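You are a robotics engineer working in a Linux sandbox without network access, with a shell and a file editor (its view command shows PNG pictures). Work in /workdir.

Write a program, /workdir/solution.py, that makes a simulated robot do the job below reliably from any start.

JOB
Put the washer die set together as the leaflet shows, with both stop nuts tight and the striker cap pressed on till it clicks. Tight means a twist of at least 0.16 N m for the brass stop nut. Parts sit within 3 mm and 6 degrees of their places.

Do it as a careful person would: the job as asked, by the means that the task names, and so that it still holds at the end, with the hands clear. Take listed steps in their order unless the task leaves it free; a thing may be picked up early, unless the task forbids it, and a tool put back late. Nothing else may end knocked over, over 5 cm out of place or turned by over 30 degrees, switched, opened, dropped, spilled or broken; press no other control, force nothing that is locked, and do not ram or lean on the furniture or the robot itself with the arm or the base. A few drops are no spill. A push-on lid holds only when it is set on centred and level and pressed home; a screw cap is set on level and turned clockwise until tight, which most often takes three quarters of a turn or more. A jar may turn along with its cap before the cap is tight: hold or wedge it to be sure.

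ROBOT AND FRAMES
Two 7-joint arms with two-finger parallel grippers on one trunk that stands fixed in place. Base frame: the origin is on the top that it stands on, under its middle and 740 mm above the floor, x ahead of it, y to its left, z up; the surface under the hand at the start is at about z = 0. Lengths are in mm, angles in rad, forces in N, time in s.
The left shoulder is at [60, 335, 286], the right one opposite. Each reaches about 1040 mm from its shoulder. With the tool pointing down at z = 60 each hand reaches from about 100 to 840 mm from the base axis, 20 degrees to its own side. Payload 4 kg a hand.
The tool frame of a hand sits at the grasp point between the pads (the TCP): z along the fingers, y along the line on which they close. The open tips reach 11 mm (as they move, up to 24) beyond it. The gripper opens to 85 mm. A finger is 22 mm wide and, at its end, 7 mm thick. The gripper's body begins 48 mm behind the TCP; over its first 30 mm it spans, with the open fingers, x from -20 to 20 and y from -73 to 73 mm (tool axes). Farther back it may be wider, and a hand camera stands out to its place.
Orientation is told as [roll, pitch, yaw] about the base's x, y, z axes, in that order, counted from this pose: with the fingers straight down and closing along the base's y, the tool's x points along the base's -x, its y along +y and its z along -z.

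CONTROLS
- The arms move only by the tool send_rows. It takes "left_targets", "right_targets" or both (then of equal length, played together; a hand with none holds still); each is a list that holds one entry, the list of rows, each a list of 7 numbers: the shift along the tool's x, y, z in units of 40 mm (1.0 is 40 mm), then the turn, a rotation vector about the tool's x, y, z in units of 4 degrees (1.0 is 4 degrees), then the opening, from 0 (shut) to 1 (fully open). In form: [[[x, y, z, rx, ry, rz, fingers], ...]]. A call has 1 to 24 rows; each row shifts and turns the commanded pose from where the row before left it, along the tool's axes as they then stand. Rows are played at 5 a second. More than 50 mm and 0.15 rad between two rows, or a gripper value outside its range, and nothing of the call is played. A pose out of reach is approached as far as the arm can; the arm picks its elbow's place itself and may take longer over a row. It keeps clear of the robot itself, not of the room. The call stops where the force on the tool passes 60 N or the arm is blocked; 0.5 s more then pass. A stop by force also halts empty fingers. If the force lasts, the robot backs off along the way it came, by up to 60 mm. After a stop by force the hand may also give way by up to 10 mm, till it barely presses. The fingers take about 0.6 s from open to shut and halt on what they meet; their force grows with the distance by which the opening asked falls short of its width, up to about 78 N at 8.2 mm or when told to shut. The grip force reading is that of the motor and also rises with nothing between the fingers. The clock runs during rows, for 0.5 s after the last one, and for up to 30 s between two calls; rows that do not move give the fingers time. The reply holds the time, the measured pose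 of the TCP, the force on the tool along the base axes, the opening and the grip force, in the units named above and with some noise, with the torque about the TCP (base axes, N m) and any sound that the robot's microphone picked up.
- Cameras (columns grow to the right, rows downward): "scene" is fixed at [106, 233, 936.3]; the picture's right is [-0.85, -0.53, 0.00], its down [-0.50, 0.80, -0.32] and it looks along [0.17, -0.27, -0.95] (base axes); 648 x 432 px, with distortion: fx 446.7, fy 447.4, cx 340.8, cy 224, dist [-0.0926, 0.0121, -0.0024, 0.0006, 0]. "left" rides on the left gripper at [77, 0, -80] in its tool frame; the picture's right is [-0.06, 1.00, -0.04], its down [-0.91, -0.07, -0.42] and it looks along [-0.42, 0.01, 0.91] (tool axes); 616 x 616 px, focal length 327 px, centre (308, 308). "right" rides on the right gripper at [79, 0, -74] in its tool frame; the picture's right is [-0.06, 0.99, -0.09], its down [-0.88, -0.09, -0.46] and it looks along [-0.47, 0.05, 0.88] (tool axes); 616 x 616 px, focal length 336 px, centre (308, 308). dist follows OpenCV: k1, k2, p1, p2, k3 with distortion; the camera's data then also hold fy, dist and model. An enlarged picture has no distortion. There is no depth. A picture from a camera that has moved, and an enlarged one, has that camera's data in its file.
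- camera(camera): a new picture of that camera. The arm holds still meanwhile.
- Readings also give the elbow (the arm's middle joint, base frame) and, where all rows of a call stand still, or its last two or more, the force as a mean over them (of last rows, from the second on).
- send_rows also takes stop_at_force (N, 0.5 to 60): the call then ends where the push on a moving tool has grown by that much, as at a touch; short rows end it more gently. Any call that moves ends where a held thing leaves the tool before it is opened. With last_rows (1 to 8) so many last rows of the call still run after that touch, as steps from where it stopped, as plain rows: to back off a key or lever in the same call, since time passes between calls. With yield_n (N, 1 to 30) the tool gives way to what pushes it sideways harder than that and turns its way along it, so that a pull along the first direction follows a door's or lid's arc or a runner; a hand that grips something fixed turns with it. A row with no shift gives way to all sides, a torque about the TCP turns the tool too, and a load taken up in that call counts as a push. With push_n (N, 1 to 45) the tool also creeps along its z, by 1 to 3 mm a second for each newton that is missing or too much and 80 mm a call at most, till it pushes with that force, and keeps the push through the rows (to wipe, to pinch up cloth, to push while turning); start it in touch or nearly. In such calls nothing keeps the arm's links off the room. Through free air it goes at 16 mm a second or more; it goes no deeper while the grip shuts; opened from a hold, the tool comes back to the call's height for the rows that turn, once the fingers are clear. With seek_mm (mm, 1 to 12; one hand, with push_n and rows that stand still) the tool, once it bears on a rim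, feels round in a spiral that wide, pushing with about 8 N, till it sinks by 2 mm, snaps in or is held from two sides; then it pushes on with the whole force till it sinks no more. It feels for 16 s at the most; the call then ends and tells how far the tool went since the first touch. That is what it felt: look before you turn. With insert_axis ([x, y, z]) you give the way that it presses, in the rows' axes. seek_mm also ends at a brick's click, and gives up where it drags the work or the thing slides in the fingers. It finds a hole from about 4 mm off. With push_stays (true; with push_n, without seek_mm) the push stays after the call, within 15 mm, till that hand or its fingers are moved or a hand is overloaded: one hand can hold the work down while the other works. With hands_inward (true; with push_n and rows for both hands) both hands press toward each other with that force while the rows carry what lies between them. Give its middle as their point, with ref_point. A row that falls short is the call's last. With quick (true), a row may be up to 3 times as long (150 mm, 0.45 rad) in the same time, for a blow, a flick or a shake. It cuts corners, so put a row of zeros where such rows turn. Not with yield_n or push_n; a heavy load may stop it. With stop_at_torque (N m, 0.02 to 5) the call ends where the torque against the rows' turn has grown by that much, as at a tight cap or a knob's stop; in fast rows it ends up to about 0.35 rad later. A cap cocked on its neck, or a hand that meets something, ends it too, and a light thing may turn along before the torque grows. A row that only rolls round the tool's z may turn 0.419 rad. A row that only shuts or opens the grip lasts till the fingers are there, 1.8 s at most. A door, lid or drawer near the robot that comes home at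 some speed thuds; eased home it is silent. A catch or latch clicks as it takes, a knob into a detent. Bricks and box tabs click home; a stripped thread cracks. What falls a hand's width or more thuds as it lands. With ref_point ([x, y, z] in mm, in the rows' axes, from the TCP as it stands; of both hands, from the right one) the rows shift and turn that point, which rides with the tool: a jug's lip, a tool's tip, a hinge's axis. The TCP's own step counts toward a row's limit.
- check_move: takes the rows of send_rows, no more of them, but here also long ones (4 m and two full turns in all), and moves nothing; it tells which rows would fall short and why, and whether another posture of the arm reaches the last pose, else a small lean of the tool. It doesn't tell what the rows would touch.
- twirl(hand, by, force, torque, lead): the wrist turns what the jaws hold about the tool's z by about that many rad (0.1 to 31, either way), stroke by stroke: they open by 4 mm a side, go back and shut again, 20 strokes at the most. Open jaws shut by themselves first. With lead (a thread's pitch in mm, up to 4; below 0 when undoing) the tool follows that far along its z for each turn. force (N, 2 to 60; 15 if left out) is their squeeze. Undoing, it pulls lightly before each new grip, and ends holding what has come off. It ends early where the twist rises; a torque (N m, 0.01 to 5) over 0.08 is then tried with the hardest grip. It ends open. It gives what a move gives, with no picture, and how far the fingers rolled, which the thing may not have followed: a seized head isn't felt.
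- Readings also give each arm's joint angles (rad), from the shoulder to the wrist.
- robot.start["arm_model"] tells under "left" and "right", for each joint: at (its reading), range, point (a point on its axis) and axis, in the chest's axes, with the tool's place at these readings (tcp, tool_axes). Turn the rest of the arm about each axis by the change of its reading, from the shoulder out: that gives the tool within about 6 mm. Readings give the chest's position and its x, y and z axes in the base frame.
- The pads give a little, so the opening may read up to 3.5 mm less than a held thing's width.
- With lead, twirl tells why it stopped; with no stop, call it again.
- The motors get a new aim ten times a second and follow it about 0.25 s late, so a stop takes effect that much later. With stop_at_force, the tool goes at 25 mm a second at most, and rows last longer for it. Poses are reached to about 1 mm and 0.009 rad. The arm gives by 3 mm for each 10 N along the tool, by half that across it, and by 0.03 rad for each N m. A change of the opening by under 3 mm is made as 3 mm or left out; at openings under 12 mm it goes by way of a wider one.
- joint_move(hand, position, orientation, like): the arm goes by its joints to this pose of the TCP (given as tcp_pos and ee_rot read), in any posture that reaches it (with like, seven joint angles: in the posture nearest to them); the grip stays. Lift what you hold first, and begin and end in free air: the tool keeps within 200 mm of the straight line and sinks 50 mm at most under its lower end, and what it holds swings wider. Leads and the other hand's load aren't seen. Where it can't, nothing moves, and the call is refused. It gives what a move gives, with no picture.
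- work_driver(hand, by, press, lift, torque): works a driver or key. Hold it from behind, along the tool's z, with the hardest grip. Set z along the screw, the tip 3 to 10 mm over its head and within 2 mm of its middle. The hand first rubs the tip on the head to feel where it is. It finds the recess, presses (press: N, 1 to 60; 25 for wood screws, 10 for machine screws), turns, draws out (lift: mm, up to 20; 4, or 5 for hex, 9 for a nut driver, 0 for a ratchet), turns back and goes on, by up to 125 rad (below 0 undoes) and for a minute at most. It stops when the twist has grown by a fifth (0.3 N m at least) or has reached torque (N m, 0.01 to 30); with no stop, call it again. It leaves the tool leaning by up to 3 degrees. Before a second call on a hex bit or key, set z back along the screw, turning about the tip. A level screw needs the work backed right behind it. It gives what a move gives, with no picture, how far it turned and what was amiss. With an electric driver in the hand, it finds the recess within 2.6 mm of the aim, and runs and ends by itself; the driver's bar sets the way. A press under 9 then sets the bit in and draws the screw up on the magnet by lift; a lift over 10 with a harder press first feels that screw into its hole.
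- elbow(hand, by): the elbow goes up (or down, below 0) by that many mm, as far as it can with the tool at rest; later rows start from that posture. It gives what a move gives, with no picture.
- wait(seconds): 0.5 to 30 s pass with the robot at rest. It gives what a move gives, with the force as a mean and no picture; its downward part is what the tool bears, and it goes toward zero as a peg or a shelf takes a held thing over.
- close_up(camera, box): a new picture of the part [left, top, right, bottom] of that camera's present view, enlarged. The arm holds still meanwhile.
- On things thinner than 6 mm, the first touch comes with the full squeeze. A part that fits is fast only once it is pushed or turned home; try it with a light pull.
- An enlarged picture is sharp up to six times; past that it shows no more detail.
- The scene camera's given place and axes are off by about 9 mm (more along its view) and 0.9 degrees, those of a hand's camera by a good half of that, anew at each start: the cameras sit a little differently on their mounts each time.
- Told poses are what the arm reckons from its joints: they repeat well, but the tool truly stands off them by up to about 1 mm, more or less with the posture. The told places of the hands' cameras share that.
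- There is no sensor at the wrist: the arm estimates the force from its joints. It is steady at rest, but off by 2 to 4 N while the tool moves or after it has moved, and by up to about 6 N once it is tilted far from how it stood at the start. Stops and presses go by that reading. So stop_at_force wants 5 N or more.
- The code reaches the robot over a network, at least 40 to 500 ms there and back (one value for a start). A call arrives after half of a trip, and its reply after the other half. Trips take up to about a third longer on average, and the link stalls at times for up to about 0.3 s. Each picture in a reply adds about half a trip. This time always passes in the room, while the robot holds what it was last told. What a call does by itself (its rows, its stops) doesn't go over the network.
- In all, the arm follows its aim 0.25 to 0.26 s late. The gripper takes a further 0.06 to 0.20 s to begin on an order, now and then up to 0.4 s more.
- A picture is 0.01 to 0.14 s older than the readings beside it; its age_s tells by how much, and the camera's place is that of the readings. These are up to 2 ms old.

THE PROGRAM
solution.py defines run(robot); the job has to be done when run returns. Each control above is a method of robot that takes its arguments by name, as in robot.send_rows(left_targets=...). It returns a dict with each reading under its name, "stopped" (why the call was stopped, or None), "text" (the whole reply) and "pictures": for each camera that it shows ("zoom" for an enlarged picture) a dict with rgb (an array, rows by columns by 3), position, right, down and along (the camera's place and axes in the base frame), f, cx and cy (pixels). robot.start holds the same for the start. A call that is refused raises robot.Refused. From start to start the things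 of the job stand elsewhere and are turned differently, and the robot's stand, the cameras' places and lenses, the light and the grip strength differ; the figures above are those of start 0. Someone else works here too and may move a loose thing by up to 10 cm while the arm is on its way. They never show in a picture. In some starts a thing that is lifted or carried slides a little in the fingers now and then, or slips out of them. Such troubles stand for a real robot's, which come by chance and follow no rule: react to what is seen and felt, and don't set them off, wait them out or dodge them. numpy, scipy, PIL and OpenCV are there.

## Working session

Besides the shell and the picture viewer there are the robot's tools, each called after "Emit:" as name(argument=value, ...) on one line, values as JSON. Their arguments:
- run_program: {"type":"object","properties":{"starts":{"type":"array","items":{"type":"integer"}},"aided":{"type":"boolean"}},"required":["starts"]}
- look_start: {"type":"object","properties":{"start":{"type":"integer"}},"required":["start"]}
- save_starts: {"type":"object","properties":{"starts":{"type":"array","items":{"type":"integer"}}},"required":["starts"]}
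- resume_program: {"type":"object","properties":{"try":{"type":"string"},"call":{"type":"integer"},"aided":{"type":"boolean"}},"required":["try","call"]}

Start 0 reads:
time_s: 0.0
left_tcp_pos: [432.5, 156.0, 283.2]
left_ee_rot: [0.0, 0.0, 0.0]
left_ft_force: [0.0, 0.0, 0.0]
left_wrist_torque: [0.0, 0.0, 0.0]
left_finger_gap: 85.1
left_finger_force: 0.1
left_joint angles: [-0.066, 0.347, -0.691, 1.6, 0.229, 1.276, 2.48]
left_elbow: [199.0, 346.0, 682.9]
right_tcp_pos: [426.1, -172.3, 329.4]
right_ee_rot: [0.002, 0.0, 0.0]
right_ft_force: [0.0, 0.0, 0.0]
right_wrist_torque: [0.0, 0.0, 0.0]
right_finger_gap: 85.1
right_finger_force: 0.1
right_joint angles: [-0.262, 0.337, -0.925, 1.52, 0.271, 1.419, 2.464]
right_elbow: [188.2, -371.9, 685.1]
chest position: [0.0, -0.1, 285.7]
chest axes: [[1.0, 0.0002, 0.0], [-0.0002, 1.0, 0.0], [0.0, 0.0, 1.0]]
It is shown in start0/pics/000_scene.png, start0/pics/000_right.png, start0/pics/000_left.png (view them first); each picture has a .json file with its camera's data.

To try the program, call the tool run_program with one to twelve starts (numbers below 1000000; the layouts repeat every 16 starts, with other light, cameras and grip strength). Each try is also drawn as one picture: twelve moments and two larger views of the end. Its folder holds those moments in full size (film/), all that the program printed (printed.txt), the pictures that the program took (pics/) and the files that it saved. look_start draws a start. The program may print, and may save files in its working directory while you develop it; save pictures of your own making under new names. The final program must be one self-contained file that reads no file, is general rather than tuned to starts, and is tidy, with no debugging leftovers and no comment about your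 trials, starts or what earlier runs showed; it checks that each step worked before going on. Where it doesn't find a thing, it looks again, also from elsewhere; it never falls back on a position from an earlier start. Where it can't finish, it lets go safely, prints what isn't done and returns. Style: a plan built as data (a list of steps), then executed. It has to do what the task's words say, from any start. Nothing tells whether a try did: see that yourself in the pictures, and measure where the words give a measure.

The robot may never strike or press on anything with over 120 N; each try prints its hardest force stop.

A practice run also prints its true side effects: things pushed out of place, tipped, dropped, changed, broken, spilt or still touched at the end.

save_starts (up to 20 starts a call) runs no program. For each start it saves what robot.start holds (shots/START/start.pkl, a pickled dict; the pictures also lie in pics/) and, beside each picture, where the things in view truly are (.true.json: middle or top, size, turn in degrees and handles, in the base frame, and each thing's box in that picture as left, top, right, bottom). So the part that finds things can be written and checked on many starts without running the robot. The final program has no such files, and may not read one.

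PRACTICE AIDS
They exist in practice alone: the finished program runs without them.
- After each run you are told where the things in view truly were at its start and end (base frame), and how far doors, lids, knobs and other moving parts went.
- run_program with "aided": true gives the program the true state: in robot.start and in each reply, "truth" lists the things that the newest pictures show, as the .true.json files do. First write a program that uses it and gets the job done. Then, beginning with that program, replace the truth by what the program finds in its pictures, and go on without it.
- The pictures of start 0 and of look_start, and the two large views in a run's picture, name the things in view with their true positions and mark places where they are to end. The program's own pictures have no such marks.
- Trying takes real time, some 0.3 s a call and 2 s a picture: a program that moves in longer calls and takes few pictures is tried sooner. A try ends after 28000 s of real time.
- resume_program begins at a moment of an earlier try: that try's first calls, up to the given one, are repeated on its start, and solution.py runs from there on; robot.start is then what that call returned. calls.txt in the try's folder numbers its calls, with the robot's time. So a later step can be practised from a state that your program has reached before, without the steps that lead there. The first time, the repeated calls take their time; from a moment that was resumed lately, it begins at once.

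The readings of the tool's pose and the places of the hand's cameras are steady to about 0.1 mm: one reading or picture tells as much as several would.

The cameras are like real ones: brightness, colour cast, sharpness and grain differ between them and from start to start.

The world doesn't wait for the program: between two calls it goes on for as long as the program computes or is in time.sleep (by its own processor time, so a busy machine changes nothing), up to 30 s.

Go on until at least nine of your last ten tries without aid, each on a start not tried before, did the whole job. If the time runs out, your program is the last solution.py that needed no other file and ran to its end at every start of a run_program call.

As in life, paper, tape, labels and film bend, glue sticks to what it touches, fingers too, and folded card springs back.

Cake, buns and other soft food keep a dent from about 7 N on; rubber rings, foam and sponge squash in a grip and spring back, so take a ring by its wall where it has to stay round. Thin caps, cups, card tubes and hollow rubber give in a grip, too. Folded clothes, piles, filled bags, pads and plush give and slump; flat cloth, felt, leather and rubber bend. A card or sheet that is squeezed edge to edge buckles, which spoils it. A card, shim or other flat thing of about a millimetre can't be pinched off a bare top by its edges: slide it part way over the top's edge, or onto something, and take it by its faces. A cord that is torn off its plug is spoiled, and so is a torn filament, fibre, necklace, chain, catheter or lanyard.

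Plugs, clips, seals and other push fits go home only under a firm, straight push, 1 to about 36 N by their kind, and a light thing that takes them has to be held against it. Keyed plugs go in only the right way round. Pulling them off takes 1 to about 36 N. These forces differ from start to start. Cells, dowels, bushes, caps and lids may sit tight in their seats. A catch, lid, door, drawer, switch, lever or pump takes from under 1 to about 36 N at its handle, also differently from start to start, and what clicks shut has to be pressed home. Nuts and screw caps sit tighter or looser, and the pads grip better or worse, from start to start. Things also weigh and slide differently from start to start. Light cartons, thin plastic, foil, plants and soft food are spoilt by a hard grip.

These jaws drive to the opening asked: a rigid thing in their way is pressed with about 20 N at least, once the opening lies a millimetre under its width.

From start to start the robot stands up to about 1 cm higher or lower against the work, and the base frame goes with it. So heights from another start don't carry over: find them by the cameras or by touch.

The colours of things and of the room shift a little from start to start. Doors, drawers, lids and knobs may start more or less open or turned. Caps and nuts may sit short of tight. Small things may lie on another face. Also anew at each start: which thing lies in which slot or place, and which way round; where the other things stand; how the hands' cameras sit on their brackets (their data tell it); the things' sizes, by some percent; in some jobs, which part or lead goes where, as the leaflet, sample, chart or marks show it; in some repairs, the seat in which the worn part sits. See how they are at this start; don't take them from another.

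```bash
cd /workdir; ls -laR . | head -50; for f in start0/pics/*.json; do echo $f; cat $f; echo; done; nproc; free -g; python3 -c "import cv2, numpy, scipy; print(cv2.__version__, numpy.__version__, scipy.__version__)"
```

```text
.:
total 16
drwxr-xr-x  4 agent agent 4096 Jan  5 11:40 .
drwxr-xr-x 22 root  root  4096 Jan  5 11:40 ..
drwxr-xr-x  2 agent agent 4096 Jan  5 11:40 pics
drwxr-xr-x  3 agent agent 4096 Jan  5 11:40 start0

./pics:
total 8
drwxr-xr-x 2 agent agent 4096 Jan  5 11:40 .
drwxr-xr-x 4 agent agent 4096 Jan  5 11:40 ..

./start0:
total 12
drwxr-xr-x 3 agent agent 4096 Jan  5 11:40 .
drwxr-xr-x 4 agent agent 4096 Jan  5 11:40 ..
drwxr-xr-x 2 agent agent 4096 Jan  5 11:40 pics

./start0/pics:
total 1516
drwxr-xr-x 2 agent agent   4096 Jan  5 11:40 .
drwxr-xr-x 3 agent agent   4096 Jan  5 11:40 ..
-rw-r--r-- 1 agent agent    195 Jan  1  1970 000_left.json
-rw-r--r-- 1 agent agent 554386 Jan  1  1970 000_left.png
-rw-r--r-- 1 agent agent    195 Jan  1  1970 000_right.json
-rw-r--r-- 1 agent agent 578555 Jan  1  1970 000_right.png
-rw-r--r-- 1 agent agent    274 Jan  1  1970 000_scene.json
-rw-r--r-- 1 agent agent 390512 Jan  1  1970 000_scene.png
start0/pics/000_left.json
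{"position": [355.1, 157.5, 364.0], "right": [0.0579, 0.9975, 0.0403], "down": [0.9059, -0.0695, 0.4178], "along": [0.4195, 0.0123, -0.9076], "f": 327.4, "cx": 308.0, "cy": 308.0, "age_s": 0.025}
start0/pics/000_right.json
{"position": [347.0, -172.7, 403.5], "right": [0.0595, 0.9943, 0.0888], "down": [0.882, -0.0941, 0.4618], "along": [0.4675, 0.0509, -0.8825], "f": 336.1, "cx": 308.0, "cy": 308.0, "age_s": 0.024}
start0/pics/000_scene.json
{"position": [106.0, 233.0, 936.3], "right": [-0.847, -0.5315, 0.0], "down": [-0.5029, 0.8014, -0.3239], "along": [0.1722, -0.2744, -0.9461], "f": 446.7, "cx": 340.8, "cy": 224.0, "fy": 447.4, "dist": [-0.0926, 0.0121, -0.0024, 0.0006, 0], "model": "radial", "age_s": 0.034}
2
               total        used        free      shared  buff/cache   available
Mem:               3           0           3           0           0           3
Swap:              0           0           0
4.12.0 2.3.5 1.16.1
```

View /workdir/start0/pics/000_scene.png

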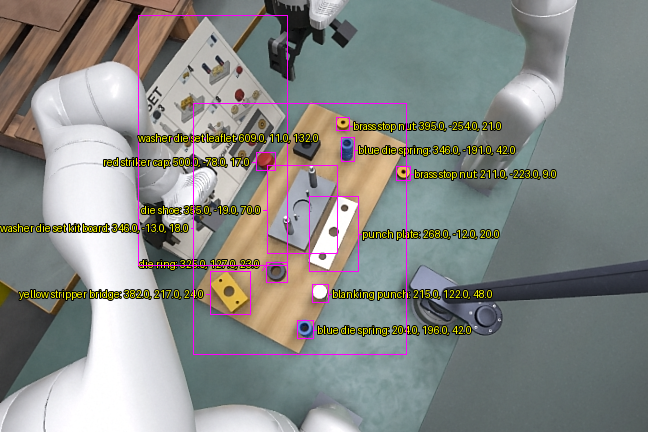

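View /workdir/start0/pics/000_right.png

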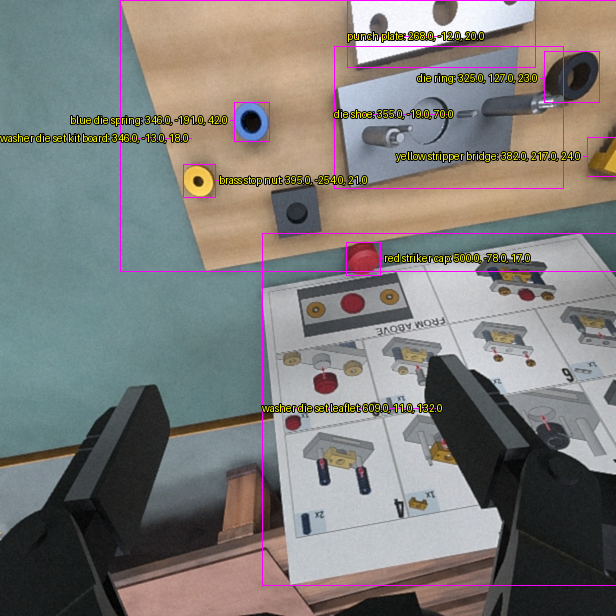

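View /workdir/start0/pics/000_left.png

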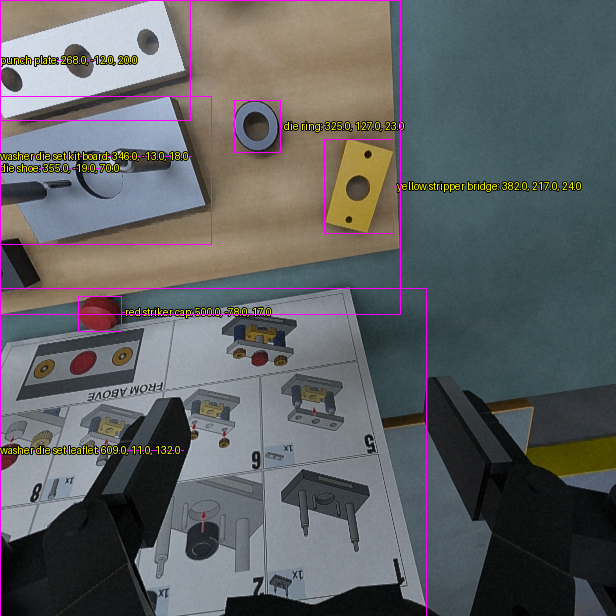

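Emit:
save_starts(starts=[0,1,2,3,4,5,6,7,8,9,10,11,12,13,14,15])

```text
shots/0: start.pkl, pics/000_scene.true.json, pics/000_right.true.json, pics/000_left.true.json
shots/1: start.pkl, pics/000_scene.true.json, pics/000_right.true.json, pics/000_left.true.json
shots/2: start.pkl, pics/000_scene.true.json, pics/000_right.true.json, pics/000_left.true.json
shots/3: start.pkl, pics/000_scene.true.json, pics/000_right.true.json, pics/000_left.true.json
shots/4: start.pkl, pics/000_scene.true.json, pics/000_right.true.json, pics/000_left.true.json
shots/5: start.pkl, pics/000_scene.true.json, pics/000_right.true.json, pics/000_left.true.json
shots/6: start.pkl, pics/000_scene.true.json, pics/000_right.true.json, pics/000_left.true.json
shots/7: start.pkl, pics/000_scene.true.json, pics/000_right.true.json, pics/000_left.true.json
shots/8: start.pkl, pics/000_scene.true.json, pics/000_right.true.json, pics/000_left.true.json
shots/9: start.pkl, pics/000_scene.true.json, pics/000_right.true.json, pics/000_left.true.json
shots/10: start.pkl, pics/000_scene.true.json, pics/000_right.true.json, pics/000_left.true.json
shots/11: start.pkl, pics/000_scene.true.json, pics/000_right.true.json, pics/000_left.true.json
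shots/12: start.pkl, pics/000_scene.true.json, pics/000_right.true.json, pics/000_left.true.json
shots/13: start.pkl, pics/000_scene.true.json, pics/000_right.true.json, pics/000_left.true.json
shots/14: start.pkl, pics/000_scene.true.json, pics/000_right.true.json, pics/000_left.true.json
shots/15: start.pkl, pics/000_scene.true.json, pics/000_right.true.json, pics/000_left.true.json
```

```bash
cd /workdir; ls -la shots/0 shots/0/pics; cat shots/0/pics/000_scene.true.json; echo; python3 -c "
import pickle
d=pickle.load(open('shots/0/start.pkl','rb'))
for k,v in d.items():
    if k=='pictures':
        for c,p in v.items(): print(c,{a:(b if a!='rgb' else b.shape) for a,b in p.items()})
    else: print(k,v)
"
```

```text
shots/0:
total 3064
drwxr-xr-x  3 agent agent    4096 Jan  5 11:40 .
drwxr-xr-x 18 agent agent    4096 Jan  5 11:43 ..
drwxr-xr-x  2 agent agent    4096 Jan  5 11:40 pics
-rw-r--r--  1 agent agent 3121290 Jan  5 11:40 start.pkl

shots/0/pics:
total 1560
drwxr-xr-x 2 agent agent   4096 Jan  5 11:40 .
drwxr-xr-x 3 agent agent   4096 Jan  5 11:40 ..
-rw-r--r-- 1 agent agent    195 Jan  1  1970 000_left.json
-rw-r--r-- 1 agent agent 575874 Jan  1  1970 000_left.png
-rw-r--r-- 1 agent agent   1926 Jan  1  1970 000_left.true.json
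-rw-r--r-- 1 agent agent    195 Jan  1  1970 000_right.json
-rw-r--r-- 1 agent agent 595434 Jan  1  1970 000_right.png
-rw-r--r-- 1 agent agent   1991 Jan  1  1970 000_right.true.json
-rw-r--r-- 1 agent agent    274 Jan  1  1970 000_scene.json
-rw-r--r-- 1 agent agent 387120 Jan  1  1970 000_scene.png
-rw-r--r-- 1 agent agent   2084 Jan  1  1970 000_scene.true.json
{"time_s": 0.0, "things": [{"name": "die shoe", "centre": [355.0, -19.0, 70.0], "size": [170.0, 90.0, 116.0], "yaw": -82.0, "tilt": 0, "foot_top_z": [12.0, 128.0], "box": [267, 165, 337, 253]}, {"name": "die ring", "centre": [325.0, 127.0, 23.0], "size": [40.0, 40.0, 22.0], "yaw": 66.0, "tilt": 0, "foot_top_z": [12.0, 34.0], "box": [266, 262, 287, 282]}, {"name": "yellow stripper bridge", "centre": [382.0, 217.0, 24.0], "size": [76.0, 44.0, 24.0], "yaw": -18.0, "tilt": 0, "foot_top_z": [12.0, 36.0], "box": [210, 271, 250, 314]}, {"name": "blue die spring", "centre": [204.0, 196.0, 42.0], "size": [29.0, 29.0, 60.0], "yaw": 112.0, "tilt": 0, "foot_top_z": [12.0, 72.0], "box": [297, 320, 313, 338]}, {"name": "blue die spring", "centre": [346.0, -191.0, 42.0], "size": [29.0, 29.0, 60.0], "yaw": 12.0, "tilt": 0, "foot_top_z": [12.0, 72.0], "box": [341, 137, 354, 161]}, {"name": "punch plate", "centre": [268.0, -12.0, 20.0], "size": [164.0, 48.0, 16.0], "yaw": 99.0, "tilt": 0, "foot_top_z": [12.0, 28.0], "box": [309, 196, 358, 271]}, {"name": "blanking punch", "centre": [215.0, 122.0, 48.0], "size": [30.0, 30.0, 72.0], "yaw": 8.0, "tilt": 0, "foot_top_z": [12.0, 84.0], "box": [312, 284, 328, 302]}, {"name": "red striker cap", "centre": [500.0, -78.0, 17.0], "size": [39.0, 39.0, 22.0], "yaw": -87.0, "tilt": 21, "foot_top_z": [-1.0, 34.0], "box": [256, 152, 275, 170]}, {"name": "brass stop nut", "centre": [395.0, -254.0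, 21.0], "size": [30.0, 30.0, 18.0], "yaw": 47.0, "tilt": 0, "foot_top_z": [12.0, 30.0], "box": [336, 117, 349, 130]}, {"name": "brass stop nut", "centre": [211.0, -223.0, 9.0], "size": [30.0, 30.0, 18.0], "yaw": -69.0, "tilt": 0, "foot_top_z": [0.0, 18.0], "box": [396, 166, 410, 180]}, {"name": "washer die set leaflet", "centre": [609.0, 11.0, 132.0], "size": [420.0, 193.0, 265.0], "yaw": -85.0, "tilt": 0, "foot_top_z": [0.0, 265.0], "box": [138, 15, 287, 265]}, {"name": "washer die set kit board", "centre": [346.0, -13.0, 18.0], "size": [540.0, 260.0, 36.0], "yaw": -85.0, "tilt": 0, "foot_top_z": [0.0, 36.0], "box": [193, 103, 406, 354]}]}
stopped None
text time_s: 0.0
left_tcp_pos: [432.5, 156.0, 283.2]
left_ee_rot: [0.0, 0.0, 0.0]
left_ft_force: [0.0, 0.0, 0.0]
left_wrist_torque: [0.0, 0.0, 0.0]
left_finger_gap: 85.1
left_finger_force: 0.1
left_joint angles: [-0.066, 0.347, -0.691, 1.6, 0.229, 1.276, 2.48]
left_elbow: [199.0, 346.0, 682.9]
right_tcp_pos: [426.1, -172.3, 329.4]
right_ee_rot: [0.002, 0.0, 0.0]
right_ft_force: [0.0, 0.0, 0.0]
right_wrist_torque: [0.0, 0.0, 0.0]
right_finger_gap: 85.1
right_finger_force: 0.1
right_joint angles: [-0.262, 0.337, -0.925, 1.52, 0.271, 1.419, 2.464]
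right_elbow: [188.2, -371.9, 685.1]
chest position: [0.0, -0.1, 285.7]
chest axes: [[1.0, 0.0002, 0.0], [-0.0002, 1.0, 0.0], [0.0, 0.0, 1.0]]
time_s 0.0
left_tcp_pos [432.5, 156.0, 283.2]
left_ee_rot [0.0, 0.0, 0.0]
left_ft_force [0.0, 0.0, 0.0]
left_wrist_torque [0.0, 0.0, 0.0]
left_finger_gap 85.1
left_finger_force 0.1
left_joint angles [-0.066, 0.347, -0.691, 1.6, 0.229, 1.276, 2.48]
left_elbow [199.0, 346.0, 682.9]
right_tcp_pos [426.1, -172.3, 329.4]
right_ee_rot [0.002, 0.0, 0.0]
right_ft_force [0.0, 0.0, 0.0]
right_wrist_torque [0.0, 0.0, 0.0]
right_finger_gap 85.1
right_finger_force 0.1
right_joint angles [-0.262, 0.337, -0.925, 1.52, 0.271, 1.419, 2.464]
right_elbow [188.2, -371.9, 685.1]
chest position [0.0, -0.1, 285.7]
chest axes [[1.0, 0.0002, 0.0], [-0.0002, 1.0, 0.0], [0.0, 0.0, 1.0]]
scene {'position': array([106. , 233. , 936.3]), 'right': array([-0.847 , -0.5315,  0.    ]), 'down': array([-0.5029,  0.8014, -0.3239]), 'along': array([ 0.1722, -0.2744, -0.9461]), 'f': 446.7, 'cx': 340.8, 'cy': 224.0, 'fy': 447.4, 'dist': array([-0.0926,  0.0121, -0.0024,  0.0006,  0.    ]), 'model': 'radial', 'age_s': 0.034, 'rgb': (432, 648, 3)}
right {'position': array([ 347. , -172.7,  403.5]), 'right': array([0.0595, 0.9943, 0.0888]), 'down': array([ 0.882 , -0.0941,  0.4618]), 'along': array([ 0.4675,  0.0509, -0.8825]), 'f': 336.1, 'cx': 308.0, 'cy': 308.0, 'age_s': 0.024, 'rgb': (616, 616, 3)}
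left {'position': array([355.1, 157.5, 364. ]), 'right': array([0.0579, 0.9975, 0.0403]), 'down': array([ 0.9059, -0.0695,  0.4178]), 'along': array([ 0.4195,  0.0123, -0.9076]), 'f': 327.4, 'cx': 308.0, 'cy': 308.0, 'age_s': 0.025, 'rgb': (616, 616, 3)}
arm_model {'left': {'at': [-0.06702, 0.34802, -0.69098, 1.60099, 0.22934, 1.27549, 2.48011], 'range': [[-3.05433, 3.05433], [-2.19911, 2.19911], [-3.05433, 3.05433], [0.03491, 2.53073], [-3.05433, 3.05433], [-2.04204, 2.04204], [-3.05433, 3.05433]], 'point': [[60.0, 330.0, -128.3], [59.6, 335.4, 0.0], [130.8, 346.5, 197.8], [198.9, 346.2, 397.0], [352.8, 218.5, 337.7], [432.6, 156.1, 306.9], [432.5, 156.0, 139.4]], 'axis': [[0.0, 0.0, -1.0], [-0.067, 0.9978, 0.0], [0.3402, 0.0229, 0.9401], [0.5461, 0.8091, -0.2173], [0.7549, -0.5877, -0.291], [0.6144, 0.789, 0.0002], [0.0001, 0.0002, -1.0]], 'slides': [False, False, False, False, False, False, False], 'tcp': [432.5, 156.1, -2.6], 'tool_axes': [[-1.0, 0.0001, -0.0001], [0.0001, 1.0, 0.0002], [0.0001, 0.0002, -1.0]]}, 'right': {'at': [-0.26232, 0.33702, -0.92555, 1.51983, 0.26965, 1.41895, 2.46371], 'range': [[-3.05433, 3.05433], [-2.19911, 2.19911], [-3.05433, 3.05433], [0.03491, 2.53073], [-3.05433, 3.05433], [-2.04204, 2.04204], [-3.05433, 3.05433]], 'point': [[60.0, -330.0, -128.3], [58.6, -335.2, 0.0], [124.1, -359.4, 198.6], [187.7, -372.5, 398.8], [344.6, -238.4, 369.1], [426.1, -172.7, 353.2], [426.0, -172.4, 185.7]], 'axis': [[0.0, 0.0, 1.0], [0.2593, 0.9658, 0.0], [-0.3193, 0.0857, -0.9438], [-0.5723, 0.7763, 0.2642], [-0.7706, -0.6193, 0.1506], [-0.6264, 0.7795, 0.0008], [0.0, -0.001, 1.0]], 'slides': [False, False, False, False, False, False, False], 'tcp': [426.0, -172.2, 43.7], 'tool_axes': [[-1.0, 0.001, 0.0], [0.001, 1.0, 0.001], [0.0, 0.001, -1.0]]}}
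```

```bash
cd /workdir; mkdir -p tmp; python3 -c "
import cv2, numpy as np
for k in range(2):
    ims=[cv2.imread(f'shots/{i}/pics/000_scene.png') for i in range(k*8,k*8+8)]
    for i,im in enumerate(ims): cv2.putText(im,str(i+k*8),(10,30),0,1,(0,0,255),2)
    ims.append(ims[0]*0)
    cv2.imwrite(f'tmp/scenes{k}.png',np.vstack([np.hstack(ims[r*3:r*3+3]) for r in range(3)]))
"
```

```text
(no output)
```

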